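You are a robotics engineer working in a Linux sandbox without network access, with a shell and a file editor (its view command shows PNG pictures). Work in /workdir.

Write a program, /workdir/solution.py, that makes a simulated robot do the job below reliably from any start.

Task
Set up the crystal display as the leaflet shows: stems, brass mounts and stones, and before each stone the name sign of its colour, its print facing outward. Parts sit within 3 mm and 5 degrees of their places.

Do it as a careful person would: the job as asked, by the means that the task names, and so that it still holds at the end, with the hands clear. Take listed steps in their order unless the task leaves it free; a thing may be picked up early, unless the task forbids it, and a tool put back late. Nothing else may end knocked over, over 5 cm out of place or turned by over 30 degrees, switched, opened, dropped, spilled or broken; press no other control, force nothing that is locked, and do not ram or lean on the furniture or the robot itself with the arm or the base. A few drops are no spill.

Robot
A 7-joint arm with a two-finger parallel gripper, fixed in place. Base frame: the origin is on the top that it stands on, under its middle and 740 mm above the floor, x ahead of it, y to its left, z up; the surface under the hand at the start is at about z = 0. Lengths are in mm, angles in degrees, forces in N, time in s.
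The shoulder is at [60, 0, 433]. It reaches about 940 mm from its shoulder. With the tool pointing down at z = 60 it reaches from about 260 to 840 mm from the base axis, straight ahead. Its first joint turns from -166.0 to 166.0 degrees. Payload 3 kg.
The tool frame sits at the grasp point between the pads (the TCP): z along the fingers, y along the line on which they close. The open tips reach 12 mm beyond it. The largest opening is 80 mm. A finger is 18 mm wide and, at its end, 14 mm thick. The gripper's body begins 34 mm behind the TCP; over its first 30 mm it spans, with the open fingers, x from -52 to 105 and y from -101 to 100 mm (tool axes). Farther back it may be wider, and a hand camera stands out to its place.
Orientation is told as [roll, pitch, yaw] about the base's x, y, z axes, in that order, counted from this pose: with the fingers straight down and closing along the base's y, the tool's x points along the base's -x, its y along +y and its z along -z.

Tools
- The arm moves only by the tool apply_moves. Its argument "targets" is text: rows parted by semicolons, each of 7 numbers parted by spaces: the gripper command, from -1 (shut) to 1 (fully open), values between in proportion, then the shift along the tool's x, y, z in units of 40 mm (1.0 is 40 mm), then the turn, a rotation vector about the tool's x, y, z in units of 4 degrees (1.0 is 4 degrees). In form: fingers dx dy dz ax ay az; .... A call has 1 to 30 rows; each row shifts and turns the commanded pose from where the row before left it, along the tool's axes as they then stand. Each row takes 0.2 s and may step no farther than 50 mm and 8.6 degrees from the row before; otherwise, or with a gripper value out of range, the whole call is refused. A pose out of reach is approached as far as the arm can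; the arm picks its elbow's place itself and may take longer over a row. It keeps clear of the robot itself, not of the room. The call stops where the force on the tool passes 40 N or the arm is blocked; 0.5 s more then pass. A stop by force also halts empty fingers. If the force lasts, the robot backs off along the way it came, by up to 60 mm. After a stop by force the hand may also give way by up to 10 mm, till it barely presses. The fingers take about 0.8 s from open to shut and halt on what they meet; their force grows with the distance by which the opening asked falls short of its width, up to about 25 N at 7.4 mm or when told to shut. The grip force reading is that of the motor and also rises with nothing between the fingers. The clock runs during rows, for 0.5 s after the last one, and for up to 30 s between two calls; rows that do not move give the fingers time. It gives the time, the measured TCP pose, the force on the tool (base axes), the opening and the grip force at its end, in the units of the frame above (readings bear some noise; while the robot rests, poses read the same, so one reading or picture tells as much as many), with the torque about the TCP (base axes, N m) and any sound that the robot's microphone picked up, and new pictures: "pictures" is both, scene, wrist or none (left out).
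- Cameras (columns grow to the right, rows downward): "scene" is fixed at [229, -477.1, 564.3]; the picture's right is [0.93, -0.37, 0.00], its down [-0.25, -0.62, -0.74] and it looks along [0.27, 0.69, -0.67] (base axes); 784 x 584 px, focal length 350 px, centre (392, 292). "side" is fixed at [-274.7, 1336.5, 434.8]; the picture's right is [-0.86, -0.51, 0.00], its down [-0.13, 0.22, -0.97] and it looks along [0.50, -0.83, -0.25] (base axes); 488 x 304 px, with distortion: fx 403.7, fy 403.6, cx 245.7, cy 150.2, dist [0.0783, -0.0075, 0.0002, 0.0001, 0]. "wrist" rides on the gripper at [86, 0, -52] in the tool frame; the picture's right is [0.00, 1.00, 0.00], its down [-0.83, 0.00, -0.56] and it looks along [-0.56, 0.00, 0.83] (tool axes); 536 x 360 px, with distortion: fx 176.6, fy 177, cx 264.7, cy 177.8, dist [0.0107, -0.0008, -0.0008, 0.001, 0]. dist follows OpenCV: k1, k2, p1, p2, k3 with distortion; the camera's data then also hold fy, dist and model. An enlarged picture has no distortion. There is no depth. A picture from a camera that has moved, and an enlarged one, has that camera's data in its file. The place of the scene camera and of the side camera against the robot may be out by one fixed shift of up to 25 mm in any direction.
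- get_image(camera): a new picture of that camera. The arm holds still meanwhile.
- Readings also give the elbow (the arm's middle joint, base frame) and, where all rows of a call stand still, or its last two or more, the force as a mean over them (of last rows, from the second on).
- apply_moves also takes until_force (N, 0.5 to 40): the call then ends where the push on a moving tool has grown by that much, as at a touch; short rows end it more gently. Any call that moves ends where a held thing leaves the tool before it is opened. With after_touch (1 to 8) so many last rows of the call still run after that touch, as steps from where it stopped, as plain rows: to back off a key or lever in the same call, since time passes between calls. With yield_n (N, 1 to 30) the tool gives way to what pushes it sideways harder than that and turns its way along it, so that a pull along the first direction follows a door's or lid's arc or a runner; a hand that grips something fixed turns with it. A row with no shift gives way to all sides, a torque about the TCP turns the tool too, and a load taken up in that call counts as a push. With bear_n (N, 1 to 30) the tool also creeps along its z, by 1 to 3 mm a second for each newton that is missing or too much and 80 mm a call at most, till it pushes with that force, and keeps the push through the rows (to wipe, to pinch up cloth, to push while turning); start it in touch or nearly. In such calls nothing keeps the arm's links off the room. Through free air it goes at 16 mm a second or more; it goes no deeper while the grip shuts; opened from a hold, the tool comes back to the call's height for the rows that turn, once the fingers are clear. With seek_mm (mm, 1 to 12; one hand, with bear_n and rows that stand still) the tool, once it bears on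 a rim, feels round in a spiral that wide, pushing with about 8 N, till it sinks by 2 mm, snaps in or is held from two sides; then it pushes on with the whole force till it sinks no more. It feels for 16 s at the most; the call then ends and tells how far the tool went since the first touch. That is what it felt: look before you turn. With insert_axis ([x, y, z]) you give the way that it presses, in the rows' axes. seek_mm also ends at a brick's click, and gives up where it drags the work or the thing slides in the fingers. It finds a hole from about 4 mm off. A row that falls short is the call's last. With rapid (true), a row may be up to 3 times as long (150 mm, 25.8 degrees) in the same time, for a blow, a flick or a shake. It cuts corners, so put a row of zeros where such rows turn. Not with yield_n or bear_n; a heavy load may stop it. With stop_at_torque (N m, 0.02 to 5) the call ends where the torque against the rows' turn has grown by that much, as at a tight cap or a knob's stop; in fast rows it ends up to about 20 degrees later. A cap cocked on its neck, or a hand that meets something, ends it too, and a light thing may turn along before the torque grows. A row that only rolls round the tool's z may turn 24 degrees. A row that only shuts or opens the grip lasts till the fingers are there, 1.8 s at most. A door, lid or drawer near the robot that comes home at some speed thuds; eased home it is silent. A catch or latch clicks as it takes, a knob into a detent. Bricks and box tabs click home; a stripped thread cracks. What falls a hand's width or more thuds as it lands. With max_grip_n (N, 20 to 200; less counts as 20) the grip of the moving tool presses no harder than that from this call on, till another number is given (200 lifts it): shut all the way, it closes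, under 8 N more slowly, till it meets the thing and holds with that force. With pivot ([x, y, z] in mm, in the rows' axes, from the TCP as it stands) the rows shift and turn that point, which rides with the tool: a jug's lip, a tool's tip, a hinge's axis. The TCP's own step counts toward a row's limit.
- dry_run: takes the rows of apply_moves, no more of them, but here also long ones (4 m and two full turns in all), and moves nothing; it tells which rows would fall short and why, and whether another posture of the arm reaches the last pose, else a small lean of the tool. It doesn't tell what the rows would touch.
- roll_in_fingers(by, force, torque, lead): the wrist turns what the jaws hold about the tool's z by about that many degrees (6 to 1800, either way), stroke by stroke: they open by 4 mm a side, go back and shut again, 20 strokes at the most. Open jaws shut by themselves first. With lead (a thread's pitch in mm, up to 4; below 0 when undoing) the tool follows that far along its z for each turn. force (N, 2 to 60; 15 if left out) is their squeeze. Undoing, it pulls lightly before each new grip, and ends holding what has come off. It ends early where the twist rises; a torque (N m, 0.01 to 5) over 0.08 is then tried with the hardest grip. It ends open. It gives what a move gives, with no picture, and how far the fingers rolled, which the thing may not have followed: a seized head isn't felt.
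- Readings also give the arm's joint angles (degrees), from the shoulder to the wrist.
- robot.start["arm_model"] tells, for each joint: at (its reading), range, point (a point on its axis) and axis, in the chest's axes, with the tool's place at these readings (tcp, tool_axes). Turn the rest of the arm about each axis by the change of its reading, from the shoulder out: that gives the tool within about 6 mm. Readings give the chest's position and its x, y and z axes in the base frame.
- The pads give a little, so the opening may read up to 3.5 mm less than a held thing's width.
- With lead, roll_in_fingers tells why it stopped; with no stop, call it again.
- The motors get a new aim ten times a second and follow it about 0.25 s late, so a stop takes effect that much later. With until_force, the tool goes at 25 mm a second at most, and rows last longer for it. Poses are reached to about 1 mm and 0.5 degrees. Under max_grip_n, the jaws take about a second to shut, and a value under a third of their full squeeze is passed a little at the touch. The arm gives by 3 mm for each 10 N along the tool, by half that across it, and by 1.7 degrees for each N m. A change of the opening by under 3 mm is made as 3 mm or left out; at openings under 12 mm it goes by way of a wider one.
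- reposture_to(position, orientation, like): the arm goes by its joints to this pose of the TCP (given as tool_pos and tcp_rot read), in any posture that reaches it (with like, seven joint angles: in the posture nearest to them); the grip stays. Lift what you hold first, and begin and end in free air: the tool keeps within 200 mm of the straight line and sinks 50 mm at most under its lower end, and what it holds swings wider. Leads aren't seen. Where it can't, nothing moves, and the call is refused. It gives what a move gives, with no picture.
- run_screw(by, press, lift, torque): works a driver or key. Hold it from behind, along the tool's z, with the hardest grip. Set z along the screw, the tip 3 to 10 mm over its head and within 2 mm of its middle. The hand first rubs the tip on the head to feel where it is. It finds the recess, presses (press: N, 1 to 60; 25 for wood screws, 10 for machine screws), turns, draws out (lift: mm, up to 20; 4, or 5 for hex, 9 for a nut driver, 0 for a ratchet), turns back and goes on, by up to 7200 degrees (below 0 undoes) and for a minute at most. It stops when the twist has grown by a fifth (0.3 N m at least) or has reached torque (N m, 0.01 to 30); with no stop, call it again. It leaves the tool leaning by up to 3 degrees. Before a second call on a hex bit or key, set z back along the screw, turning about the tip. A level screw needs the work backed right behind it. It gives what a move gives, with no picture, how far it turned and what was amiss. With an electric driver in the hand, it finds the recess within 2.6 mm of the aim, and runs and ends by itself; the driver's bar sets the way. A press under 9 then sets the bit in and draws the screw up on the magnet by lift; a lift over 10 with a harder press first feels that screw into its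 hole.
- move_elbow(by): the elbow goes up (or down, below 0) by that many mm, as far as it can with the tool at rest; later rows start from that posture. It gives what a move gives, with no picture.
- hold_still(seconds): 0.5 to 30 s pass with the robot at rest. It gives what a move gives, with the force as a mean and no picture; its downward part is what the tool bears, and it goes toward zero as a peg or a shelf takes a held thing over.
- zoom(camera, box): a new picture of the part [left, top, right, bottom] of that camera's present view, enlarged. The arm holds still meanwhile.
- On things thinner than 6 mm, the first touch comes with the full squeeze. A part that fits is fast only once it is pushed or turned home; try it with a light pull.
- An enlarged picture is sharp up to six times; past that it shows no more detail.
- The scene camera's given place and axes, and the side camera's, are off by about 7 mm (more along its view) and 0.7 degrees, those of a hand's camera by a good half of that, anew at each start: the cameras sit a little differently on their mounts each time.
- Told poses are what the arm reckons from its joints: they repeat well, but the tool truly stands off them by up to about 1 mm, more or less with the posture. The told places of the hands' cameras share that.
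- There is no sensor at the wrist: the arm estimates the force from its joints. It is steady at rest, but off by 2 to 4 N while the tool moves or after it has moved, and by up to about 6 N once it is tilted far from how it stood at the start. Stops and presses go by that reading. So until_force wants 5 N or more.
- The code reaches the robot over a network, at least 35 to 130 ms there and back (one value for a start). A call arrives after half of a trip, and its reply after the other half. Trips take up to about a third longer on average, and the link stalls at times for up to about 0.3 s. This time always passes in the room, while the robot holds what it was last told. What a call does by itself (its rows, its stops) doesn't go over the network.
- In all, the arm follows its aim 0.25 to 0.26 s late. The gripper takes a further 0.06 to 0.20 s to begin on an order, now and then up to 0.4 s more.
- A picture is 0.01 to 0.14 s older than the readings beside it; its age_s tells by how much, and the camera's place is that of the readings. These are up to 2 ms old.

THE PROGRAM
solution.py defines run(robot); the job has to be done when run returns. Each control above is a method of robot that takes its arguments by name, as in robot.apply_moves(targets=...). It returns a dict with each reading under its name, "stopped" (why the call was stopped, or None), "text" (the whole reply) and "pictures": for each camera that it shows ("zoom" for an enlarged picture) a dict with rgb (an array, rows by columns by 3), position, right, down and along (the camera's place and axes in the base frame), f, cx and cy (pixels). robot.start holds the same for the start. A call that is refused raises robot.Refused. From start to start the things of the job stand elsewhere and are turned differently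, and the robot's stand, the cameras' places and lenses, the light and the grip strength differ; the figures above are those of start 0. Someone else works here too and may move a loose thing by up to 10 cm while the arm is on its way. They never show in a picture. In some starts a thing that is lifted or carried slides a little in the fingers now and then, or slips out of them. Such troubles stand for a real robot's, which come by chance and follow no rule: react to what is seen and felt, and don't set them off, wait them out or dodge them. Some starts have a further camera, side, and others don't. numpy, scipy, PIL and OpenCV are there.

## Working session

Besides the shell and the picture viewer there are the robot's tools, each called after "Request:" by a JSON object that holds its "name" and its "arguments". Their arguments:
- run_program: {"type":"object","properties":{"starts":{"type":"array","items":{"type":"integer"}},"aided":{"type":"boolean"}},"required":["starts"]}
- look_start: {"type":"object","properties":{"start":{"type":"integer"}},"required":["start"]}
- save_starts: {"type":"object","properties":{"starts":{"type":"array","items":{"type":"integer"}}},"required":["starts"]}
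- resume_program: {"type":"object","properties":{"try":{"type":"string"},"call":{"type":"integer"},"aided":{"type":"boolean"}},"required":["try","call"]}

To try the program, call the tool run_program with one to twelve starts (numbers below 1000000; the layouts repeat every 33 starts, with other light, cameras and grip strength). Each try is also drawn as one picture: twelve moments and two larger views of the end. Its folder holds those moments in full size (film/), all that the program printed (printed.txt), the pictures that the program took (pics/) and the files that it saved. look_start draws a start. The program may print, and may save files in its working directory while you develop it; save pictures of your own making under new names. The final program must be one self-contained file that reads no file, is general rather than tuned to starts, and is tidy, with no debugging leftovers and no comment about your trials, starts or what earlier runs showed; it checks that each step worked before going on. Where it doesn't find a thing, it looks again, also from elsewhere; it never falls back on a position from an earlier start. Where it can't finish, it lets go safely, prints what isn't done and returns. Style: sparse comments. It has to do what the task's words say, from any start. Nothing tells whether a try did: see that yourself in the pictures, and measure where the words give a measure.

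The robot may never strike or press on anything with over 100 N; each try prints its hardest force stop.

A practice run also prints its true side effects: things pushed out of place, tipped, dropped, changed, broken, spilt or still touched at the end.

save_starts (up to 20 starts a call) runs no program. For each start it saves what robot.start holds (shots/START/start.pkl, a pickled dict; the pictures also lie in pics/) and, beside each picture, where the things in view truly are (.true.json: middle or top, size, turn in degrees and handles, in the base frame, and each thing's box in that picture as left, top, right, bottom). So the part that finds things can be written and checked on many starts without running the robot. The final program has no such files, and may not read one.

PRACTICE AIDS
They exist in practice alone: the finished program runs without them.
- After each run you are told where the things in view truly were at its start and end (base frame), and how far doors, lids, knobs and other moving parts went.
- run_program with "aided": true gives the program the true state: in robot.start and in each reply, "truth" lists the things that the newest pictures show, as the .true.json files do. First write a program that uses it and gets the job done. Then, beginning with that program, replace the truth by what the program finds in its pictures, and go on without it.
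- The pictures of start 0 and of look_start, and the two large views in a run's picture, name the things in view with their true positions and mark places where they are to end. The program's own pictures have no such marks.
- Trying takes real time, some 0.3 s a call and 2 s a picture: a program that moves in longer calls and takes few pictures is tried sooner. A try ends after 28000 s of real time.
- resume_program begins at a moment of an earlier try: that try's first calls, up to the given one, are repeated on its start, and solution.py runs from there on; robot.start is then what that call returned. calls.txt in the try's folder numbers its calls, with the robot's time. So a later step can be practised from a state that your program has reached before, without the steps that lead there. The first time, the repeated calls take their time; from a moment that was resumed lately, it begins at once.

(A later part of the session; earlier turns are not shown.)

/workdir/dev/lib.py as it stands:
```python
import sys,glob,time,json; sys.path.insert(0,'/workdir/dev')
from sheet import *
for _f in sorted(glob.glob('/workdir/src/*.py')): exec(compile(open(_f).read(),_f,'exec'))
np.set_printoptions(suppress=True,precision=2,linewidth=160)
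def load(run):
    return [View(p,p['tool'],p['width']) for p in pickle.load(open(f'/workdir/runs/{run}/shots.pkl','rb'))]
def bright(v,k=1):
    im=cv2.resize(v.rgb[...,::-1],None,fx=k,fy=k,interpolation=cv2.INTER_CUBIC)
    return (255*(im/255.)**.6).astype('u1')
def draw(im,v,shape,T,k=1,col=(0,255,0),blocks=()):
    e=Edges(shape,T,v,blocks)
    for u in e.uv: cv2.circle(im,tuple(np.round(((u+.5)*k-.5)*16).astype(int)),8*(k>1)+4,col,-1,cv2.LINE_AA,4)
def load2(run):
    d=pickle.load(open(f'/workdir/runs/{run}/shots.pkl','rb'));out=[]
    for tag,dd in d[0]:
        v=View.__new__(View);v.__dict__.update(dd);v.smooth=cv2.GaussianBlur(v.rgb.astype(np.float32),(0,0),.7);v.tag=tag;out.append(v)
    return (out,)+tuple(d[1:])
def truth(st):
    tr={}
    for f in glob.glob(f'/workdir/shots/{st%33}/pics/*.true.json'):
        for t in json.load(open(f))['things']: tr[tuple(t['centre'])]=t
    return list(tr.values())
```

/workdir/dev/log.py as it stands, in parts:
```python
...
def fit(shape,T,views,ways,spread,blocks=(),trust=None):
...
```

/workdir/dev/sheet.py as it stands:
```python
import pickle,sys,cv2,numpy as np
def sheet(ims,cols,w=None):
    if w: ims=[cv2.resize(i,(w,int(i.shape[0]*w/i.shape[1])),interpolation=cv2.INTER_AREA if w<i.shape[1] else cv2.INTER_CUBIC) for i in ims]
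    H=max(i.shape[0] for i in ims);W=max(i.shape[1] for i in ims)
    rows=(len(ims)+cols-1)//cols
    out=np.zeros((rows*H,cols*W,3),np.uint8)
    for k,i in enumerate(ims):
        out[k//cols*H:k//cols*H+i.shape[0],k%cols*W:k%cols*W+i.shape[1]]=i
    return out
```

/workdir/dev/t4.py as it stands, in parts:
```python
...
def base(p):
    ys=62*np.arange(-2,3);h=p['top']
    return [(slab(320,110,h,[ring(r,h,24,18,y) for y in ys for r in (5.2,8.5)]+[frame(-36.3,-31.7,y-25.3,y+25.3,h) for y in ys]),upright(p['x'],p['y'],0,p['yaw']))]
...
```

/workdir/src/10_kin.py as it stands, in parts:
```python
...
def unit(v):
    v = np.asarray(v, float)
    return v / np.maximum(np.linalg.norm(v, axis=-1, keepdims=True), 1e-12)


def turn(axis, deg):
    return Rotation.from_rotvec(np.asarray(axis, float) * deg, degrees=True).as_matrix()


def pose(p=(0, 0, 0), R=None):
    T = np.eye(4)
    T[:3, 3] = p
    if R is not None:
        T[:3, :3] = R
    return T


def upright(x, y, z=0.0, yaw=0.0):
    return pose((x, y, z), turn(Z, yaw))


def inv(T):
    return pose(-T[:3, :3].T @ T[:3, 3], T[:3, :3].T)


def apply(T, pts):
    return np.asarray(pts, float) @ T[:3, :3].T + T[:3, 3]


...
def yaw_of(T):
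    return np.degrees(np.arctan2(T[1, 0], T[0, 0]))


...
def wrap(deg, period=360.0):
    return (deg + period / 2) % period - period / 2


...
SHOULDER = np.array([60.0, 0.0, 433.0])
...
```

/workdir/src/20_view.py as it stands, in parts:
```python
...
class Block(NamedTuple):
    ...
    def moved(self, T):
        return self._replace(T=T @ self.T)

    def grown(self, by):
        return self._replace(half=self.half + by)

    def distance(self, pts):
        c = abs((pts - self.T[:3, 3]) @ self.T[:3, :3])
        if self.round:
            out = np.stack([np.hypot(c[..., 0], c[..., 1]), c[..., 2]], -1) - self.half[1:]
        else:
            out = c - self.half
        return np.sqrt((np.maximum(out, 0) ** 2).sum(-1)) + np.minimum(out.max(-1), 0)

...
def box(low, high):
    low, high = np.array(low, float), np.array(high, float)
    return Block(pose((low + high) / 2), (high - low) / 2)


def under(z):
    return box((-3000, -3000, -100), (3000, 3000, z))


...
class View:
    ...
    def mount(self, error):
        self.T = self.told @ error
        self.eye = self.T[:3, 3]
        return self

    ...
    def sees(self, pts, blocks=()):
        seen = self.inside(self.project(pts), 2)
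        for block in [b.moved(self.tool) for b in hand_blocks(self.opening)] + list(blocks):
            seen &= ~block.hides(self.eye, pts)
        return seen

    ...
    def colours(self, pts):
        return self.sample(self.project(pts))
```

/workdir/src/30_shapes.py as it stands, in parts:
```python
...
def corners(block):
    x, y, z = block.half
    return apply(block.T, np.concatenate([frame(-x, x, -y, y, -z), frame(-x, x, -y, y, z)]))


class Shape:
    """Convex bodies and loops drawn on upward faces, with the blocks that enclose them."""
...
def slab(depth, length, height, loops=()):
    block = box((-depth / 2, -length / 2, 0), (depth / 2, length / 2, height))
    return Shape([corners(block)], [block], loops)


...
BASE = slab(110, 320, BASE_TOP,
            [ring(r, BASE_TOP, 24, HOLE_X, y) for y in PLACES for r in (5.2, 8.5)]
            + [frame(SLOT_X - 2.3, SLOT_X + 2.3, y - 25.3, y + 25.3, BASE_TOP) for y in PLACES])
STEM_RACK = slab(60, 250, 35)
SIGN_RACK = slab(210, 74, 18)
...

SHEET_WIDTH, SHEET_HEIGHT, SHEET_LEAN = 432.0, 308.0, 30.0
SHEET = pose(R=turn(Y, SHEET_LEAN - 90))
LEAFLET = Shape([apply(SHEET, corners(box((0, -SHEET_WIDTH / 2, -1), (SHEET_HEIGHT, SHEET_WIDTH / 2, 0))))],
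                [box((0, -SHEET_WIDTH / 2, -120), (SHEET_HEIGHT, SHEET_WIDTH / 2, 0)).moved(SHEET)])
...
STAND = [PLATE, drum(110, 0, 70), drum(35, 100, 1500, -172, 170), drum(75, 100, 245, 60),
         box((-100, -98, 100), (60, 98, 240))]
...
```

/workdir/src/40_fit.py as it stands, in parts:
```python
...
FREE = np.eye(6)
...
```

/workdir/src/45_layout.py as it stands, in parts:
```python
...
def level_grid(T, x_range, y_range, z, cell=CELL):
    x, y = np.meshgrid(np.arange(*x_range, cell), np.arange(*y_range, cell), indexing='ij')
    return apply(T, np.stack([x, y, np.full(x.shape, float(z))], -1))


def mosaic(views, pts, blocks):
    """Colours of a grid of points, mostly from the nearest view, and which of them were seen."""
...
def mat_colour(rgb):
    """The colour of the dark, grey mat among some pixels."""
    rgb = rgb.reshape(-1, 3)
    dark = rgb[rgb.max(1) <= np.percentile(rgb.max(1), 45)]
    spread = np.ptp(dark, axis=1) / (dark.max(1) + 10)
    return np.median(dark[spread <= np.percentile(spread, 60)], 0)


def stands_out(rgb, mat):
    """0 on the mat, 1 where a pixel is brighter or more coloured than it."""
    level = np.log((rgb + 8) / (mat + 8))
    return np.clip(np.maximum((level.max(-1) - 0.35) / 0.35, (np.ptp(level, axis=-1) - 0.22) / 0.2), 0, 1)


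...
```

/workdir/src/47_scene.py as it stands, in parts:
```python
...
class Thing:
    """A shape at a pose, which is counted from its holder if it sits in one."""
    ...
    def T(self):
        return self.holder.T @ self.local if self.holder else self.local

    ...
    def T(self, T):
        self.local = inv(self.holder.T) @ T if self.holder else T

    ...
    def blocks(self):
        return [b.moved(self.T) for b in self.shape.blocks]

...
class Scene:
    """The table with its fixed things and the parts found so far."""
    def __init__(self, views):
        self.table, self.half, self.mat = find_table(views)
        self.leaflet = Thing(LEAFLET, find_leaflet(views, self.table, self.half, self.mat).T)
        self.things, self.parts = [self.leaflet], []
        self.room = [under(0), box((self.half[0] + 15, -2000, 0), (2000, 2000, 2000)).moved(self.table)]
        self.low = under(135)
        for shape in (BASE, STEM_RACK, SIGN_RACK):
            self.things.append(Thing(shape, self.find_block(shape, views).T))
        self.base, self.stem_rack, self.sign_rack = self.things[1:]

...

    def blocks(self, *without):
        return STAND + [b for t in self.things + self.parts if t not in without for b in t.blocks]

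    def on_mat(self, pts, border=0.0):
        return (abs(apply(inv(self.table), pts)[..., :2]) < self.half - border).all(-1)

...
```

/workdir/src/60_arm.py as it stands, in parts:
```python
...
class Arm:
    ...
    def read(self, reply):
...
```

```bash
cd /workdir/runs; for r in 011_start1 011_start2 012_start19; do echo == $r; grep -v '^$' $r/printed.txt | cut -c1-220 | tail -22 | grep -v '^    *[a-z^]*[ .(]' ; grep -v '^$' $r/printed.txt | cut -c1-260 | grep -E 'hop|slide|fit#'; done; tail -5 011_start2/calls.txt | cut -c1-300
```

```text
== 011_start1
Traceback (most recent call last):
  File "solution.py", line 1686, in run
  File "solution.py", line 1532, in take_stock
  File "solution.py", line 1402, in calibrate
  File "solution.py", line 1360, in see
  File "solution.py", line 1346, in travel
<run_path>.Trouble: found no way
END real 49 clock 55
   hop True [-16.   0.  16.   0.   1.   0.  -1.] None
   hop True [-25.   0.  25.   0.   1.   0.  -1.] None
   hop False [-21.  24.  34. -11.  11.  37.  -6.] None
   slide [ 0.  0. 30.] {'until_force': 15} miss [ 0.  -0.6  0. ] F [-0.8  0.8 -1. ] w 80.0  
   hop False [-22.  27.  38. -14.  13.  42.  -7.] None
   slide [ 0.  0. 30.] {'until_force': 15} miss [0.1 0.  0. ] F [ 0.5  0.9 -0.8] w 80.0  
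   hop False [-22.  29.  42. -16.  15.  47.  -7.] None
   slide [ 0.  0. 30.] {'until_force': 15} miss [-0.7 -0.1 -0.1] F [-0.5 -0.3 -0.2] w 80.0  
   hop False [-10.  17.  21. -10.   7.  27.  -2.] None
   slide [ 0.  0. 30.] {'until_force': 15} miss [ 0.2 -0.6 -0.3] F [-0.6  0.8  0.5] w 80.0  
== 011_start2
   fit#9 calibrate BASE score 0.94 seen 1.00 d [-1.88 10.91 -2.73] [0.   0.   0.07]
   fit#10 calibrate BASE score 0.92 seen 1.00 d [-4.05  5.94 -2.93] [0.   0.   0.17]
   fit#7 calibrate BASE score 0.96 seen 0.96 d [-0.09  0.04  0.09] [ 0.    0.   -0.01]
   fit#8 calibrate BASE score 0.96 seen 1.00 d [ 0.25 -0.13  0.05] [0.   0.   0.02]
   fit#9 calibrate BASE score 0.95 seen 1.00 d [-0.31 -0.06 -0.1 ] [ 0.    0.   -0.02]
   fit#10 calibrate BASE score 0.93 seen 1.00 d [0.07 0.26 0.36] [0.   0.   0.02]
   fit#12 see_rack STEM_RACK score 0.94 seen 1.00 d [-0.53 -0.56 -0.  ] [0.   0.   0.01]
Traceback (most recent call last):
  File "solution.py", line 1686, in run
  File "solution.py", line 1534, in take_stock
  File "solution.py", line 1496, in read_leaflet
  File "solution.py", line 1360, in see
  File "solution.py", line 1344, in travel
<run_path>.Trouble: stopped on the way: the force on the tool passed its limit at 158 N (the readings are from after the stop); the commanded pose is now the measured one
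END real 74 clock 66
   fit#7 calibrate BASE score 0.95 seen 0.96 d [ 1.94  2.55 -2.68] [0.   0.   0.18]
   fit#8 calibrate BASE score 0.95 seen 1.00 d [ 5.74  7.77 -3.22] [0.   0.   0.15]
   fit#9 calibrate BASE score 0.94 seen 1.00 d [-1.88 10.91 -2.73] [0.   0.   0.07]
   fit#10 calibrate BASE score 0.92 seen 1.00 d [-4.05  5.94 -2.93] [0.   0.   0.17]
   fit#7 calibrate BASE score 0.96 seen 0.96 d [-0.09  0.04  0.09] [ 0.    0.   -0.01]
   fit#8 calibrate BASE score 0.96 seen 1.00 d [ 0.25 -0.13  0.05] [0.   0.   0.02]
   fit#9 calibrate BASE score 0.95 seen 1.00 d [-0.31 -0.06 -0.1 ] [ 0.    0.   -0.02]
   fit#10 calibrate BASE score 0.93 seen 1.00 d [0.07 0.26 0.36] [0.   0.   0.02]
   fit#12 see_rack STEM_RACK score 0.94 seen 1.00 d [-0.53 -0.56 -0.  ] [0.   0.   0.01]
   hop False [ -1.  -8.   2.   9.   3.   1. -17.] the force on the tool passed its limit at 158 N (the readings are from after the stop); the commanded pose is now the measured one
== 012_start19
Traceback (most recent call last):
  File "solution.py", line 1686, in run
  File "solution.py", line 1532, in take_stock
  File "solution.py", line 1402, in calibrate
  File "solution.py", line 1360, in see
  File "solution.py", line 1346, in travel
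<run_path>.Trouble: found no way
END real 41 clock 42
   hop False [-10.   9.   4.  -0.  41.  17.  -9.] None
   slide [ 0.  0. 30.] {'until_force': 15} miss [-0.7  0.4 -0.3] F [ 0.8  1.4 -0.8] w 80.0  
   hop False [-18.  12.  11.  -0.  37.  20.  -6.] None
   slide [ 0.  0. 30.] {'until_force': 15} miss [-0.2  0.   0.3] F [-0.1  0.5 -1.9] w 80.0  
   hop False [-18.  18.  11.  -1.  33.  25.  -4.] None
   slide [ 0.  0. 30.] {'until_force': 15} miss [ 0.3 -0.2  0.2] F [-0.8 -0.5 -1.7] w 80.0  
   hop False [-25.  23.  18.  -0.  36.  30.  -7.] None
   slide [ 0.  0. 30.] {'until_force': 15} miss [-0.1  0.1  0.5] F [-0.2  0.6 -1.6] w 80.0  
33 60.9 s reposture_to
34 62.8 s reposture_to
35 62.8 s zoom
36 64.9 s reposture_to
37 66.5 s reposture_to
```

View /workdir/runs/011_start2/film.png

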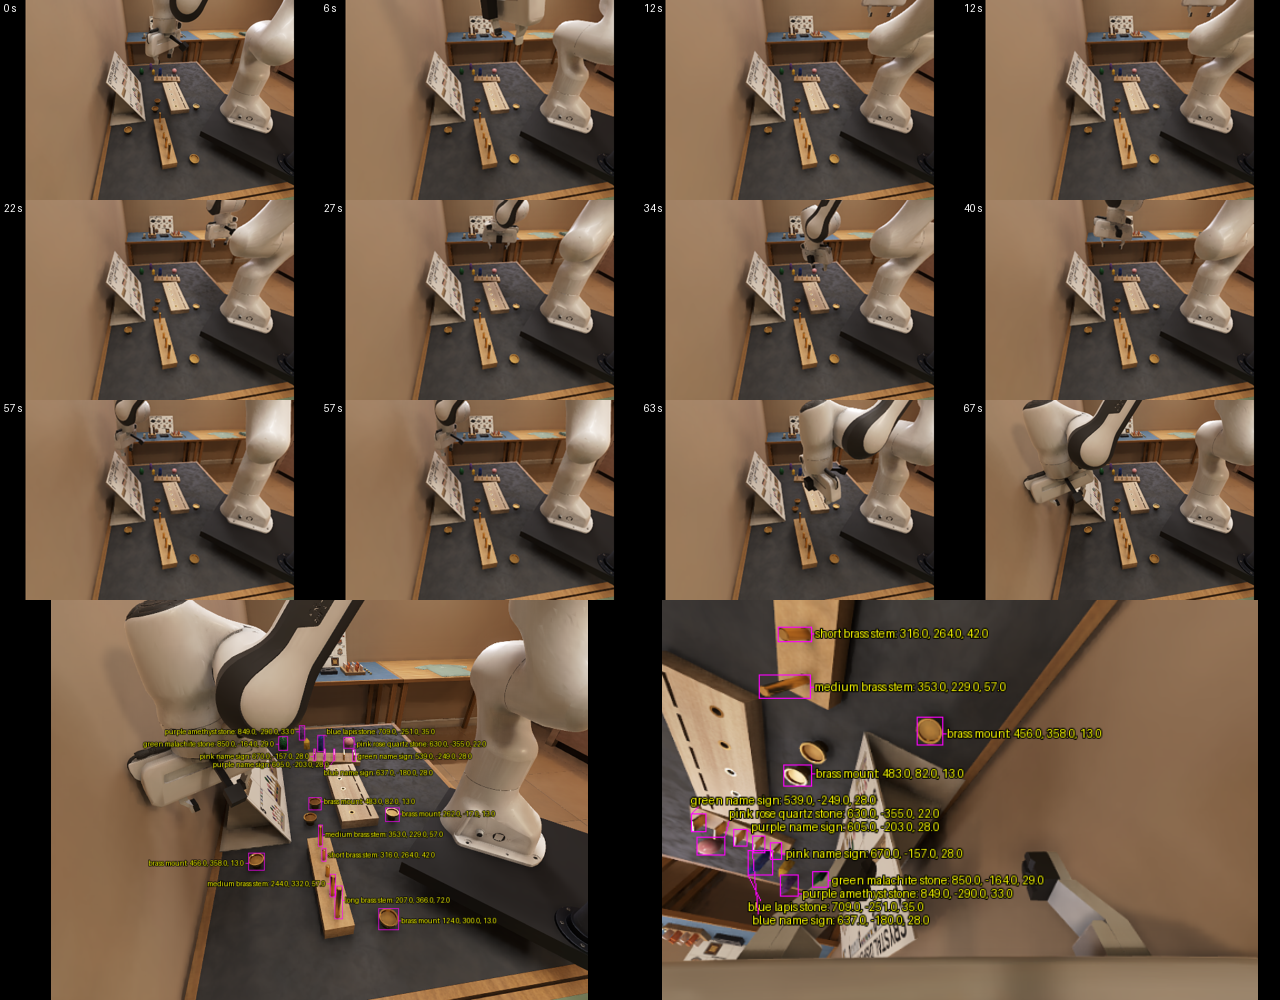

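```bash
cd /workdir/dev && cat > t11.py <<'E'
from lib import *
for r in sorted(glob.glob('/workdir/runs/01[012]_*'),key=lambda r:int(r.split('start')[1])):
    d=pickle.load(open(r+'/shots.pkl','rb'));sc=d[2];T=sc['table'];W=T@pose((sc['half'][0],0,0))
    print(r[-7:],'yaw %.1f'%yaw_of(T),T[:2,3].round(),sc['half'].round(),'mat',sc['mat'].round(),*['%s %4.0f|'%((inv(W)@t)[:2,3].round(),wrap(yaw_of(t)-yaw_of(T),180)) for t in sc['things']])
E
python t11.py
```

```text
_start0 yaw 0.0 [290. 168.] [374. 574.] mat [35. 32. 31.] [-172.  -12.]   -2| [-383.    2.]    0| [-409.  -31.]    0| [-347. -233.]   -5|
_start1 yaw 0.5 [291.  71.] [373. 573.] mat [49. 46. 45.] [-177.   49.]   -2| [-378.    1.]    0| [-260.  317.]   -3| [-322. -218.]   -5|
_start2 yaw -45.0 [587. 119.] [576. 585.] mat [63. 58. 55.] [-765.  199.]   -2| [-576. -219.]  -90| [-919.  -91.]  -88| [-335. -214.]   80|
_start3 yaw 45.0 [404.  12.] [377. 576.] mat [69. 68. 66.] [-189.  -26.]    3| [-392.   -3.]   -0| [-274.  283.]    6| [-335. -246.]   -3|
_start4 yaw 0.0 [288. 166.] [372. 572.] mat [46. 42. 40.] [-192.  -12.]    0| [-381.    4.]    0| [-249.  308.]   -2| [-400. -219.]   -3|
_start5 yaw 0.0 [ 288. -230.] [376. 572.] mat [53. 45. 43.] [-179.  -67.]   -1| [-384.    1.]   -0| [-238.  288.]   -0| [-344. -284.]  -23|
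_start6 yaw 45.0 [368.  44.] [378. 576.] mat [51. 46. 44.] [-173.   17.]    1| [-389.   -1.]    0| [-256.  339.]    1| [-301. -215.]    1|
_start7 yaw -45.0 [467.  57.] [376. 576.] mat [53. 52. 49.] [-197. -100.]    0| [-387.   -1.]    0| [-258.  335.]   -1| [-347. -221.]   -1|
_start8 yaw 0.0 [288.  68.] [372. 570.] mat [43. 38. 35.] [-170.  -23.]    0| [-381.    2.]   -0| [-226.  251.]   -4| [-413. -284.]    0|
_start9 yaw 0.0 [ 238. -180.] [374. 574.] mat [68. 62. 64.] [-178.   55.]   -4| [-383.   -0.]   -0| [-269.  310.]    4| [-348. -226.]   -4|
start10 yaw 45.0 [365.  43.] [375. 574.] mat [64. 60. 57.] [-168.   26.]    1| [-384.   -2.]    0| [-284.  308.]    0| [-350. -268.]    4|
start11 yaw 45.0 [402.   6.] [375. 576.] mat [58. 52. 49.] [-173.   -4.]    0| [-383.   -0.]    0| [-253.  315.]    0| [-342. -253.]    2|
start12 yaw 45.0 [437. -29.] [375. 574.] mat [57. 56. 55.] [-198.   -1.]   -3| [-384.    0.]    0| [-281.  338.]   -4| [-347. -260.]   -2|
start13 yaw 0.0 [292. 270.] [376. 576.] mat [53. 47. 45.] [-190.  118.]   -1| [-388.    0.]   -0| [-258.  315.]   -0| [-378. -261.]  -22|
start14 yaw -45.0 [398. -14.] [375. 576.] mat [46. 42. 39.] [-178.  -27.]   -1| [-386.   -2.]   -0| [-246.  344.]   -4| [-406. -270.]  -28|
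start15 yaw 0.0 [ 290. -130.] [374. 572.] mat [83. 79. 77.] [-168.  -23.]    1| [-385.   -0.]   -0| [-364.  384.]   -4| [-345. -276.]    8|
start16 yaw -45.0 [396.  56.] [375. 576.] mat [40. 37. 35.] [-176.   -4.]   -0| [-385.    0.]   -0| [-237.  326.]    3| [-366. -225.]   -2|
start17 yaw 45.0 [368. -28.] [375. 576.] mat [52. 45. 43.] [-195. -122.]    1| [-385.   -0.]    0| [-256.  314.]    0| [-330. -224.]    1|
start18 yaw 0.0 [ 190. -228.] [374. 574.] mat [64. 60. 56.] [-187.   23.]    1| [-383.   -2.]   -0| [-255.  313.]   -0| [-356. -232.]   -3|
start19 yaw 44.5 [365.  42.] [373. 572.] mat [56. 52. 50.] [-181.  -33.]    1| [-381.   -2.]   -0| [-250.  313.]    0| [-304. -223.]   -0|
```

```bash
cd /workdir/dev && cat > t12.py <<'E'
from lib import *
ims=[]
for r,n in (('011_start0',11),('011_start2',12),('011_start4',11)):
    V,err,sc,F=load2(r);V=V[:n]
    for v in V: v.mount(err)
    pts=level_grid(np.eye(4),(-400,1150),(-1050,1050),0,4.0)
    rgb,seen=mosaic(V,pts,[b.grown(12) for b in STAND])
    im=(255*(rgb/255)**.6).astype('u1')[::-1,::-1,::-1]
    near = seen & (np.linalg.norm(pts[..., :2] - SHOULDER[:2], axis=-1) < 480)
    mat=mat_colour(rgb[near]);so=(np.where(seen,stands_out(rgb,mat),.5)*255).astype('u1')[::-1,::-1]
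    ims.append(np.vstack([im,np.dstack([so]*3)]))
cv2.imwrite('/tmp/a.png',np.hstack(ims))
E
python t12.py
```

```text
(no output)
```

View /tmp/a.png

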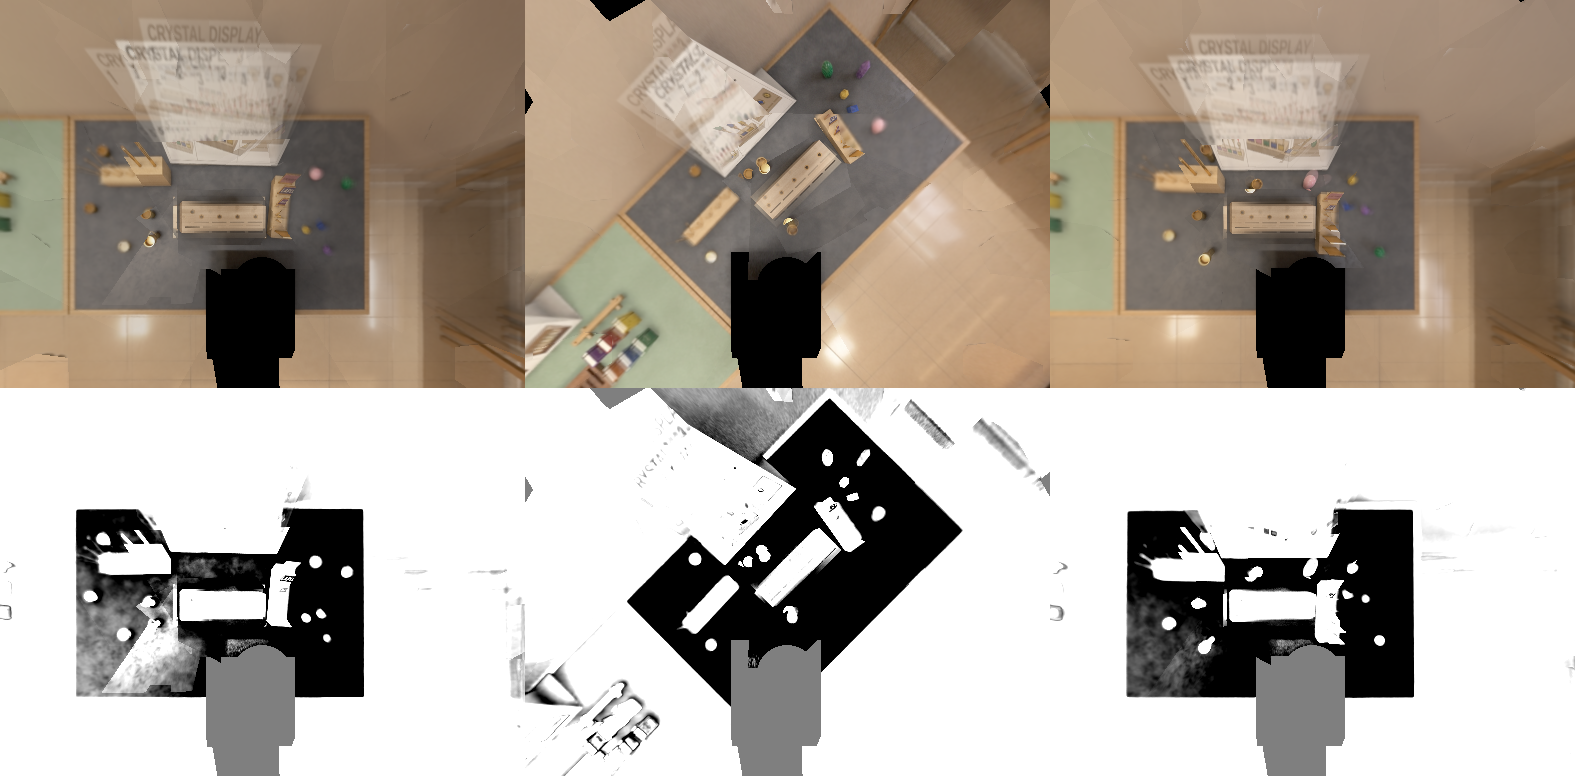

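```bash
cd /workdir && cat > src/45_layout.py <<'E'


# ---------------------------------------------------------------- the layout of the table

LEVEL = FREE[[0, 1, 5]]


def level_grid(T, x_range, y_range, z, cell):
    x, y = np.meshgrid(np.arange(*x_range, cell), np.arange(*y_range, cell), indexing='ij')
    return apply(T, np.stack([x, y, np.full(x.shape, float(z))], -1))


def mat_grid(table, z, cell, border=0.0):
    return level_grid(table, *[(border - h, h - border) for h in MAT_HALF], z, cell)


def mosaic(views, pts, blocks):
    """Colours of a grid of points, mostly from the steepest view, and which of them were seen."""
    total, weight = np.zeros(pts.shape), np.zeros(pts.shape[:2])
    for view in views:
        w = view.sees(pts, blocks) * unit(view.eye - pts)[..., 2] ** 20
        total += w[..., None] * view.colours(pts)
        weight += w
    return total / np.maximum(weight, 1e-30)[..., None], weight > 0


def mat_colour(rgb):
    """The colour of the dark, grey mat among some pixels."""
    rgb = rgb.reshape(-1, 3)
    dark = rgb[rgb.max(1) <= np.percentile(rgb.max(1), 45)]
    spread = np.ptp(dark, axis=1) / (dark.max(1) + 10)
    return np.median(dark[spread <= np.percentile(spread, 60)], 0)


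def stands_out(rgb, mat):
    """0 on the mat, 1 where a pixel is brighter or more coloured than it."""
    level = np.log((rgb + 8) / (mat + 8))
    return np.clip(np.maximum((level.max(-1) - 0.6) / 0.35, (np.ptp(level, axis=-1) - 0.18) / 0.2), 0, 1)


def matches(image, pts, allowed, pattern, size, yaws, count):
    """Level poses at which a pattern, a function of x and y, best matches a grid's values."""
    step = pts[1, 0] - pts[0, 0]
    cell = np.linalg.norm(step)
    x, y = np.meshgrid(*[np.arange(-int(size / cell), int(size / cell) + 1) * cell] * 2, indexing='ij')
    scores = []
    for c, s in zip(np.cos(np.radians(yaws)), np.sin(np.radians(yaws))):
        kernel = np.float32(pattern(c * x + s * y, c * y - s * x))
        scores.append(cv2.filter2D(np.float32(image), -1, kernel, borderType=cv2.BORDER_CONSTANT))
    top, which = np.where(allowed, np.max(scores, 0), -9), np.argmax(scores, 0)
    found = []
    for _ in range(count):
        i = np.unravel_index(top.argmax(), top.shape)
        found.append(upright(*pts[i][:2], 0, np.degrees(np.arctan2(step[1], step[0])) + yaws[which[i]]))
        top[np.linalg.norm(pts - pts[i], axis=-1) < 30] = -9
    return found


def rectangle(half, depth):
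    def pattern(x, y):
        out = np.maximum(abs(x) - half[0], abs(y) - half[1])
        inner, border = (out < -2) & (out > -depth), (out > 4) & (out < 18)
        return inner / inner.sum() - border / border.sum()
    return pattern


def find_table(views):
    """The fit of the mat (x toward the wall) and its colour."""
    pts = level_grid(np.eye(4), (-450, 1200), (-1100, 1100), 0, 7.0)
    rgb, seen = mosaic(views, pts, [b.grown(12) for b in STAND])
    near = np.linalg.norm(pts[..., :2] - SHOULDER[:2], axis=-1)
    mat = mat_colour(rgb[seen & (near < 480)])
    image = seen * (0.5 - stands_out(rgb, mat))
    T, = matches(image, pts, near < 650, rectangle(MAT_HALF, 90), 720, np.arange(-90, 90, 1.5), 1)
    if T[:3, 0] @ T[:3, 3] < 0:
        T = T @ upright(0, 0, 0, 180)
    return fit(MAT, T, views, LEVEL, (9, 9, 1), STAND), mat


def find_leaflet(views, table, mat):
    """The leaflet's fit, from the bright stretch of its lower edge."""
    def pattern(deep, aside):
        aside = abs(aside) - SHEET_WIDTH / 2
        inner = (deep > 2) & (deep < 150) & (aside < -0.3 * deep)
        border = (deep < -2) & (deep > -30) & (aside < 0)
        ends = (abs(deep) < 20) & (aside > 8) & (aside < 40)
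        return inner / inner.sum() - 0.6 * border / border.sum() - 0.3 * ends / ends.sum()

    pts = mat_grid(table, 0, 4.0)
    rgb, seen = mosaic(views, pts, STAND)
    level = np.log((rgb + 8) / (mat + 8))
    paper = seen * np.clip((level.min(-1) - 0.4) / 0.3, 0, 1) * np.clip((0.55 - np.ptp(level, axis=-1)) / 0.2, 0, 1)
    return max((fit(LEAFLET, T, views, LEVEL, (15, 25, 4), STAND)
                for T in matches(paper, pts, seen, pattern, 280, np.arange(-21, 22, 3), 2)), key=lambda f: f.score)


def find_block(shape, views, table, mat, blocks):
    """The fit of a wooden block that stands on the mat, clear of other blocks."""
    half = shape.blocks[0].half
    pts = mat_grid(table, 2 * half[2], 4.0)
    rgb, seen = mosaic(views, pts, [b.grown(3) for b in blocks])
    image = seen * (stands_out(rgb, mat) - 0.3)
    allowed = np.min([b.distance(pts * [1, 1, 0] + 10 * Z) for b in blocks], 0) > half[:2].min() - 5
    guesses = matches(image, pts, allowed, rectangle(half, 22), np.hypot(*half[:2]) + 24, np.arange(-90, 90, 3), 4)
    fits = [fit(shape, T @ upright(0, 0, 0, t), views, LEVEL, (16, 16, 4), blocks)
            for T in guesses for t in (0, 180)[:1 + (shape is BASE)]]
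    return max(fits, key=lambda f: f.score * min(1, f.seen))
E
python - <<'E'
def sub(f,a,b,n=1):
    s=open(f).read(); assert a in s,(f,a); open(f,'w').write(s.replace(a,b) if n==0 else s.replace(a,b,n))
sub('src/30_shapes.py',"SHEET_WIDTH, SHEET_HEIGHT, SHEET_LEAN =","MAT_HALF = np.array([378.0, 577.0])\nMAT = slab(*2 * MAT_HALF, 0.2)\n\nSHEET_WIDTH, SHEET_HEIGHT, SHEET_LEAN =")
f='src/47_scene.py'
s=open(f).read()
a=s.index("        self.table, self.half, self.mat = ");b=s.index("    def blocks(self, *without)")
s=s[:a]+'''        table, self.mat = find_table(views)
        self.table, fits = table.T, [table, find_leaflet(views, table.T, self.mat)]
        self.things, self.parts = [Thing(LEAFLET, fits[-1].T)], []
        for shape in (BASE, STEM_RACK, SIGN_RACK):
            fits.append(find_block(shape, views, self.table, self.mat, self.blocks()))
            self.things.append(Thing(shape, fits[-1].T))
        self.leaflet, self.base, self.stem_rack, self.sign_rack = self.things
        self.scores = [f.score for f in fits]
        self.room = [under(0), box((MAT_HALF[0] + 12, -2000, 0), (2000, 2000, 2000)).moved(self.table)]
        self.low = under(135)

'''+s[b:]
s=s.replace("self.half - border","MAT_HALF - border")
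open(f,'w').write(s)
E
cat > dev/t13.py <<'E'
from lib import *
for r in sorted(glob.glob('/workdir/runs/01[012]_*'),key=lambda r:int(r.split('start')[1])):
    V,err,sc,F=load2(r.split('/')[-1]);st=int(r.split('start')[1]);V=V[:7]
    for v in V: v.mount(np.eye(4))
    t=time.time();S=Scene(V);T=S.table
    tr=truth(st);p=[t['centre'] for t in tr if t['name']=='purple name sign'][0];s=np.array([t['centre'] for t in tr if t['name']=='short brass stem'][0])
    print(r[-7:],'%.1fs yaw %.1f'%(time.time()-t,yaw_of(T)),T[:2,3].round(),np.round(S.scores,2),'base',(inv(T)@S.base.T)[:2,3].round(),'%.0f'%wrap(yaw_of(S.base.T)-yaw_of(T)),'sign',(S.sign_rack.T[:2,3]-p[:2]).round(),'stem',apply(inv(S.stem_rack.T),s)[:2].round(),'leaf',(inv(T)@S.leaflet.T)[:2,3].round(),(S.leaflet.T-sc['things'][0])[:2,3].round())
E
cd dev; python t13.py
```

```text
_start0 5.3s yaw -0.6 [298. 163.] [0.43 0.72 0.64 0.74 0.52] base [-19.   5.] -0 sign [-1.  2.] stem [ -8. -55.] leaf [195.  -3.] [0. 2.]
_start1 5.0s yaw -0.2 [292.  70.] [0.53 0.44 0.47 0.57 0.48] base [-6.  3.] 1 sign [6. 6.] stem [ -9. -52.] leaf [196.  54.] [1. 1.]
_start2 5.0s yaw 45.2 [439. -37.] [0.66 0.54 0.61 0.56 0.57] base [-9.  1.] 0 sign [-2. -5.] stem [  6. -44.] leaf [203. -17.] [  -0. -298.]
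_start3 5.1s yaw 44.8 [402.  21.] [0.41 0.69 0.58 0.66 0.62] base [-11. -16.] 0 sign [13. -0.] stem [-10. -53.] leaf [190. -39.] [8. 1.]
_start4 5.1s yaw 0.2 [287. 167.] [0.69 0.65 0.81 0.83 0.81] base [-8.  3.] -0 sign [-2. -0.] stem [ -1. -51.] leaf [180. -12.] [-1.  2.]
_start5 5.1s yaw -0.2 [ 284. -231.] [0.58 0.61 0.63 0.56 0.54] base [-8.  5.] 0 sign [-4. -4.] stem [  3. -46.] leaf [193. -71.] [-9. -6.]
_start6 5.6s yaw 44.3 [369.  38.] [0.51 0.55 0.59 0.61 0.71] base [-6. -3.] 0 sign [ 5. -4.] stem [ -7. -48.] leaf [207.  15.] [ 6. -7.]
_start7 5.4s yaw -44.7 [466.  62.] [0.6  0.48 0.57 0.27 0.75] base [-8. -1.] 1 sign [4. 4.] stem [-259.  115.] leaf [176. -95.] [ 2. 11.]
_start8 5.2s yaw 0.4 [292.  65.] [0.48 0.72 0.71 0.76 0.66] base [-12.   5.] -0 sign [ 1. -1.] stem [ -4. -52.] leaf [199. -27.] [ 2. -6.]
_start9 5.0s yaw 0.2 [ 240. -177.] [0.67 0.51 0.75 0.75 0.75] base [-9. -4.] -0 sign [ 1. -3.] stem [ -1. -52.] leaf [194.  44.] [-0. -7.]
start10 5.1s yaw 45.1 [362.  50.] [0.48 0.73 0.58 0.69 0.62] base [-8. -8.] 1 sign [8. 1.] stem [ -4. -53.] leaf [207.  15.] [5. 1.]
start11 5.0s yaw 45.2 [401.   5.] [0.67 0.66 0.73 0.69 0.69] base [-7. -1.] 0 sign [ 4. -3.] stem [ -1. -50.] leaf [201.  -7.] [-0. -3.]
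start12 5.2s yaw 45.1 [436. -26.] [0.7  0.56 0.82 0.82 0.7 ] base [-9. -0.] -0 sign [-4.  4.] stem [ -0. -53.] leaf [174.  -4.] [-2. -1.]
start13 5.5s yaw 0.1 [290. 268.] [0.74 0.73 0.81 0.74 0.85] base [-9.  2.] -0 sign [0. 0.] stem [ -2. -52.] leaf [186. 122.] [-2.  2.]
start14 5.4s yaw -45.0 [395. -15.] [0.54 0.69 0.67 0.73 0.62] base [-11.   1.] -0 sign [-2.  1.] stem [ -2. -51.] leaf [197. -10.] [ 9. 10.]
start15 5.0s yaw -0.0 [ 293. -124.] [0.54 0.53 0.62 0.65 0.66] base [-8. -9.] 0 sign [ 5. -7.] stem [ -6. -56.] leaf [204. -26.] [0. 3.]
start16 5.1s yaw -44.9 [394.  61.] [0.59 0.67 0.71 0.29 0.69] base [-8. -1.] -0 sign [-0.  2.] stem [269. 393.] leaf [201.   4.] [6. 9.]
start17 5.2s yaw 45.2 [366. -25.] [0.6  0.56 0.54 0.66 0.66] base [-14.  -2.] 0 sign [-1. -0.] stem [  2. -56.] leaf [ 174. -127.] [-3. -4.]
start18 5.0s yaw -0.2 [ 187. -231.] [0.64 0.66 0.61 0.56 0.64] base [-13.  -3.] 0 sign [-4. -2.] stem [  3. -45.] leaf [186.  20.] [-4. -7.]
start19 5.4s yaw 44.5 [366.  42.] [0.75 0.56 0.71 0.75 0.76] base [-9. -1.] 0 sign [-1. -4.] stem [ -3. -48.] leaf [191. -32.] [-0. -0.]
```

```bash
cd /workdir/dev && cat > t13.py <<'E'
from lib import *
import re
for r in sorted(glob.glob('/workdir/runs/01[012]_*'),key=lambda r:int(r.split('start')[1])):
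    V,err,sc,F=load2(r.split('/')[-1]);st=int(r.split('start')[1])
    if st in(1,19): continue
    V=[v for k,v in enumerate(V[:12]) if k<11 or v.dist.any()]
    for v in V: v.mount(err)
    t=time.time();S=Scene(V);T=S.table
    best=max((fit(slab(2*a,2*b,.2),T,V,LEVEL,(3,3,.3),S.blocks()).score,a,b) for a in (374,376,378,380) for b in (574,576,578,580)) if st%4==0 else ''
    tr=truth(st);p=[t['centre'] for t in tr if t['name']=='purple name sign'][0];s=np.array([t['centre'] for t in tr if t['name']=='short brass stem'][0])
    print(r[-7:],len(V),'%.1f'%yaw_of(T),np.round(S.scores,2),'sign',(S.sign_rack.T[:2,3]-p[:2]).round(),'stem',apply(inv(S.stem_rack.T),s)[:2].round(),'leaf',(S.leaflet.T-sc['things'][0])[:2,3].round(),best)
E
python t13.py
```

```text
_start0 11 0.1 [0.75 0.55 0.89 0.81 0.8 ] sign [ 0. -0.] stem [ -1. -51.] leaf [-4.  2.] (np.float64(0.9219642647778287), 378, 580)
_start2 12 45.0 [0.77 0.64 0.89 0.86 0.78] sign [0. 0.] stem [ -1. -49.] leaf [   4. -292.] 
_start3 12 45.0 [0.78 0.56 0.77 0.75 0.7 ] sign [-1. -0.] stem [ -1. -51.] leaf [ 5. -8.] 
_start4 11 0.1 [0.78 0.56 0.87 0.29 0.81] sign [-1.  0.] stem [ 283. -115.] leaf [0. 2.] (np.float64(0.9147481842242257), 378, 578)
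_start5 12 -0.4 [0.67 0.58 0.68 0.69 0.63] sign [-3. -4.] stem [ -1. -48.] leaf [-7. -6.] 
_start6 12 45.1 [0.75 0.6  0.83 0.73 0.8 ] sign [1. 0.] stem [  1. -50.] leaf [ 5. -6.] 
_start7 12 -44.9 [0.79 0.6  0.85 0.81 0.85] sign [0. 1.] stem [  1. -50.] leaf [7. 9.] 
_start8 11 -0.1 [0.79 0.56 0.87 0.83 0.85] sign [ 0. -0.] stem [ -0. -49.] leaf [-0.  1.] (np.float64(0.9222018298684492), 378, 578)
_start9 11 -0.1 [0.74 0.54 0.82 0.86 0.77] sign [-2. -0.] stem [  1. -49.] leaf [-2. -9.] 
start10 12 45.0 [0.78 0.58 0.79 0.76 0.71] sign [ 1. -1.] stem [ -0. -49.] leaf [ 5. -7.] 
start11 12 45.0 [0.77 0.59 0.88 0.85 0.78] sign [ 0. -0.] stem [ -0. -50.] leaf [ 1. -2.] 
start12 12 45.0 [0.77 0.57 0.87 0.83 0.74] sign [-1.  0.] stem [ -0. -51.] leaf [ 0. -2.] (np.float64(0.8791779225948668), 378, 578)
start13 12 -0.1 [0.78 0.63 0.85 0.77 0.83] sign [-0.  0.] stem [ -1. -51.] leaf [-2.  2.] 
start14 12 -45.1 [0.76 0.59 0.89 0.86 0.86] sign [-0. -0.] stem [ -1. -50.] leaf [8. 7.] 
start15 11 -0.1 [0.73 0.55 0.78 0.81 0.71] sign [-1. -0.] stem [  0. -50.] leaf [-2. -2.] 
start16 12 -45.1 [0.77 0.63 0.85 0.77 0.81] sign [-0.  0.] stem [ -1. -49.] leaf [6. 7.] (np.float64(0.9117817332326421), 378, 578)
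start17 12 45.0 [0.77 0.63 0.87 0.82 0.74] sign [1. 1.] stem [ -1. -50.] leaf [ 1. -1.] 
start18 11 -0.1 [0.77 0.57 0.82 0.83 0.76] sign [0. 0.] stem [  0. -50.] leaf [-3. -3.] 
```

```bash
cd /workdir/dev && sed -i 's/np.array(\[378.0, 577.0\])/np.array([378.0, 578.5])/' ../src/30_shapes.py && cat > t12.py <<'E'
from lib import *
V,err,sc,F=load2('011_start4');W=V[:11]
for v in W: v.mount(err)
S=Scene(W);blocks=S.blocks(S.stem_rack,S.sign_rack)
pts=mat_grid(S.table,35,2.0);rgb,seen=mosaic(W,pts,[b.grown(3) for b in blocks])
im=(255*(rgb/255)**.6).astype('u1')[::-1,::-1,::-1]
a=bright(V[10]);draw(a,V[10],LEAFLET,sc['things'][0]);k=[f[0] for f in F if f[2]=='LEAFLET'][-1]
b=bright(V[k]);draw(b,V[k],LEAFLET,sc['things'][0]);c=bright(V[3]);draw(c,V[3],LEAFLET,sc['things'][0])
cv2.imwrite('/tmp/a.png',np.vstack([np.hstack([cv2.resize(im,(536,360)),a]),np.hstack([b,c])]))
E
python t12.py
```

```text
Traceback (most recent call last):
  File "/workdir/dev/t12.py", line 9, in <module>
    cv2.imwrite('/tmp/a.png',np.vstack([np.hstack([cv2.resize(im,(536,360)),a]),np.hstack([b,c])]))
                                        ~~~~~~~~~^^^^^^^^^^^^^^^^^^^^^^^^^^^^^^
ValueError: all the input array dimensions except for the concatenation axis must match exactly, but along dimension 0, the array at index 0 has size 360 and the array at index 1 has size 357
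```

View /tmp/a.png

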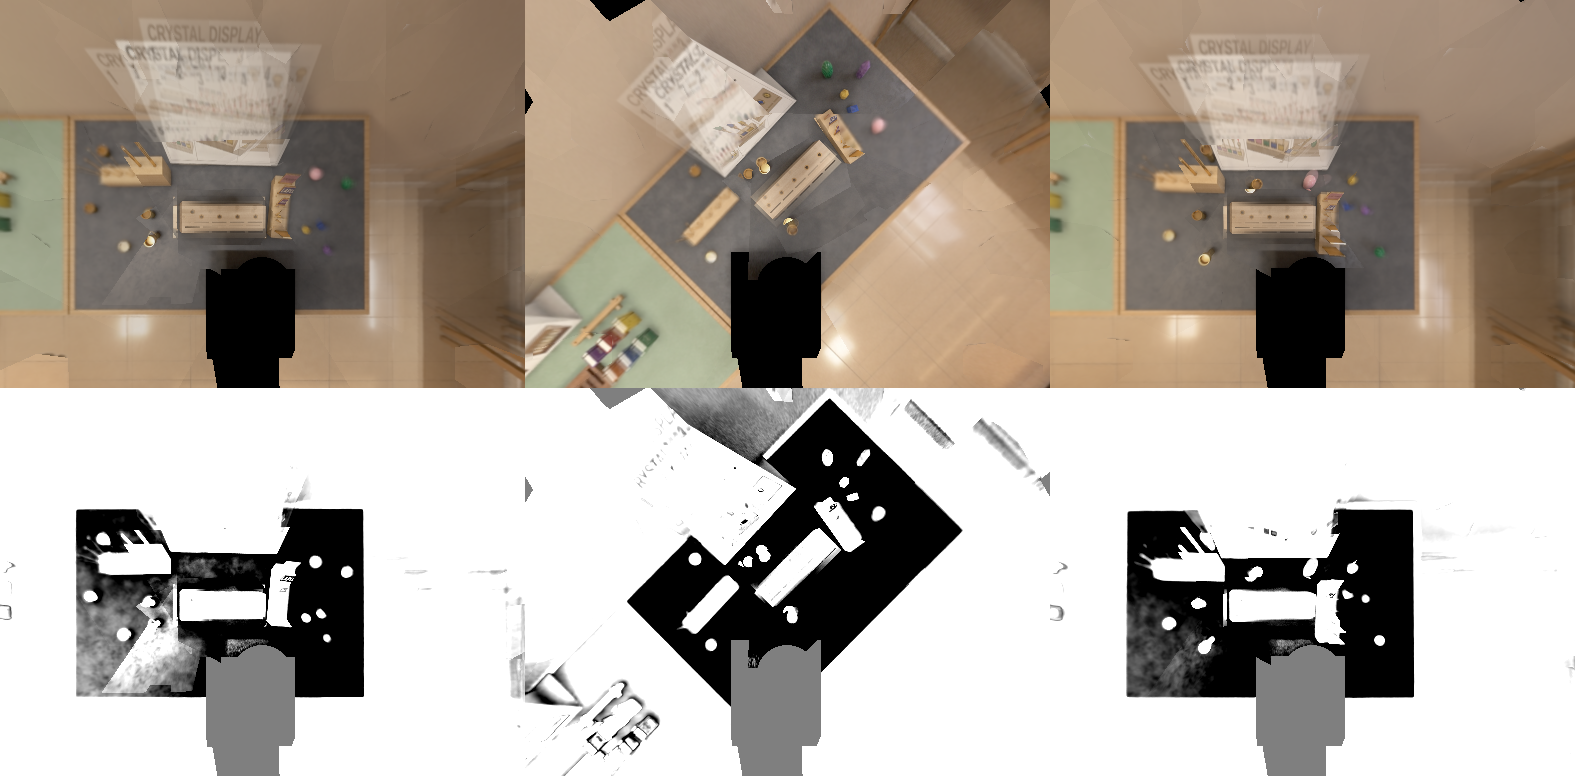

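```bash
cd /workdir/dev && cat >> lib.py <<'E'
def tile(ims,cols,size=(536,360),out='/tmp/a.png'):
    ims=[cv2.resize(i,size,interpolation=cv2.INTER_AREA) for i in ims];ims+=[ims[0]*0]*(-len(ims)%cols)
    cv2.imwrite(out,np.vstack([np.hstack(ims[k:k+cols]) for k in range(0,len(ims),cols)]))
E
sed -i '$d' t12.py; echo "tile([im,a,b,c],2)" >> t12.py; python t12.py
```

```text
(no output)
```

View /tmp/a.png

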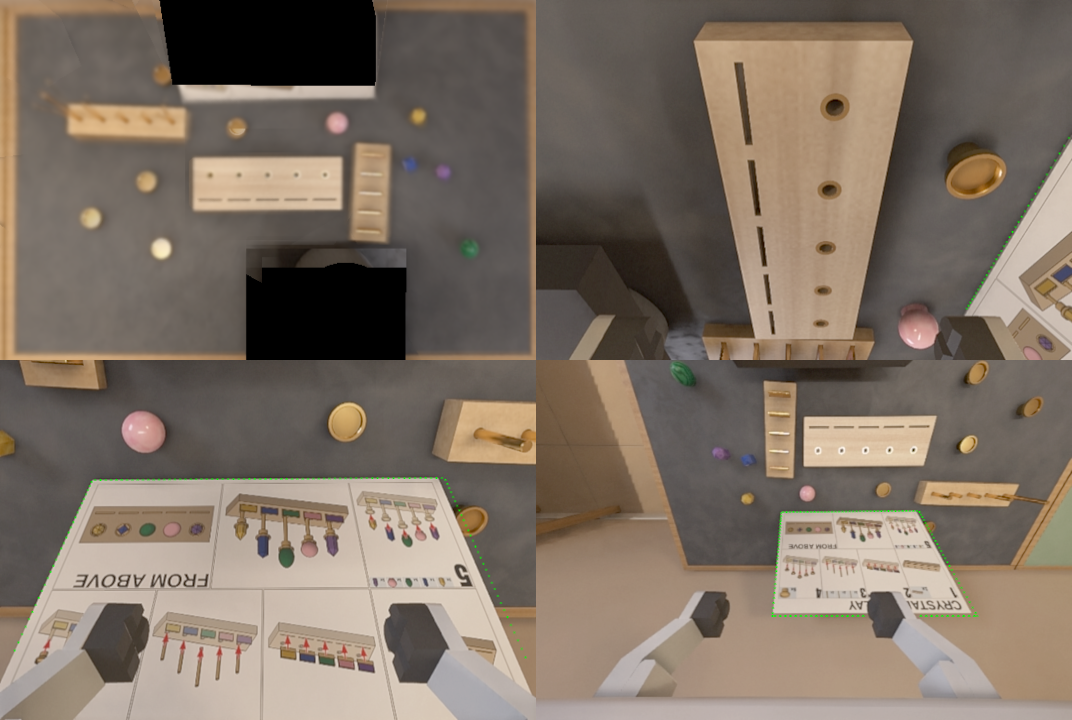

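```bash
cd /workdir/dev && cat > t12.py <<'E'
from lib import *
import lib
V,err,sc,F=load2('011_start4');W=V[:11]
for v in W: v.mount(err)
_f=lib.fit
def f2(shape,T,*a):
    r=_f(shape,T,*a)
    if shape is STEM_RACK: print(T[:2,3],yaw_of(T),r.T[:2,3],yaw_of(r.T),r.score,r.seen)
    return r
lib.fit=f2
S=Scene(W);print(sc['things'][2][:2,3]);lib.fit=_f
def leaf(w,h,lean,z0):
    sh=pose((0,0,z0),turn(Y,lean-90));return Shape([apply(sh,corners(box((0,-w/2,-1),(h,w/2,0))))],[])
sets=[]
for r in ('011_start4','011_start8','012_start11','012_start13','010_start7'):
    V,err,sc,F=load2(r);k=[f[0] for f in F if f[2]=='LEAFLET'][-1];W=V[1:6]+[V[k]]
    for v in W: v.mount(err)
    sets.append((W,sc['things'][0]))
p=[432,308,30,0]
def sc_(p): return np.mean([fit(leaf(*p),T,W,LEVEL,(5,5,1),STAND).score for W,T in sets])
best=sc_(p)
for it in range(3):
    for k,d in enumerate((4,4,1,1.5)):
        for s in (-1,1):
            while 1:
                q=list(p);q[k]+=s*d/2**it;v=sc_(q)
                if v<=best: break
                p,best=q,v
    print(p,best)
E
python t12.py
```

```text
[468.15 726.82] -89.89150484030388 [477.93 726.61] -89.73019155526178 0.2355176916779967 3.103949375470588
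[436.15 726.76] -89.89150484030388 [442.35 726.44] -89.73864833530824 0.210435784912126 3.1758079809659483
[532.15 726.94] -89.89150484030388 [520.18 709.58] -89.06752616680275 0.2884794182460154 3.256461332322813
[404.15 726.7 ] -89.89150484030388 [402.97 726.75] -90.38069722560455 0.21106478048094812 3.2444696757224007
[410.65 474.4 ]
[424.0, 304.0, 30, 0] 0.9042537931250368
[424.0, 304.0, 29.5, -0.75] 0.913118131218259
[423.0, 304.0, 29.25, -0.375] 0.9182810056386665
```

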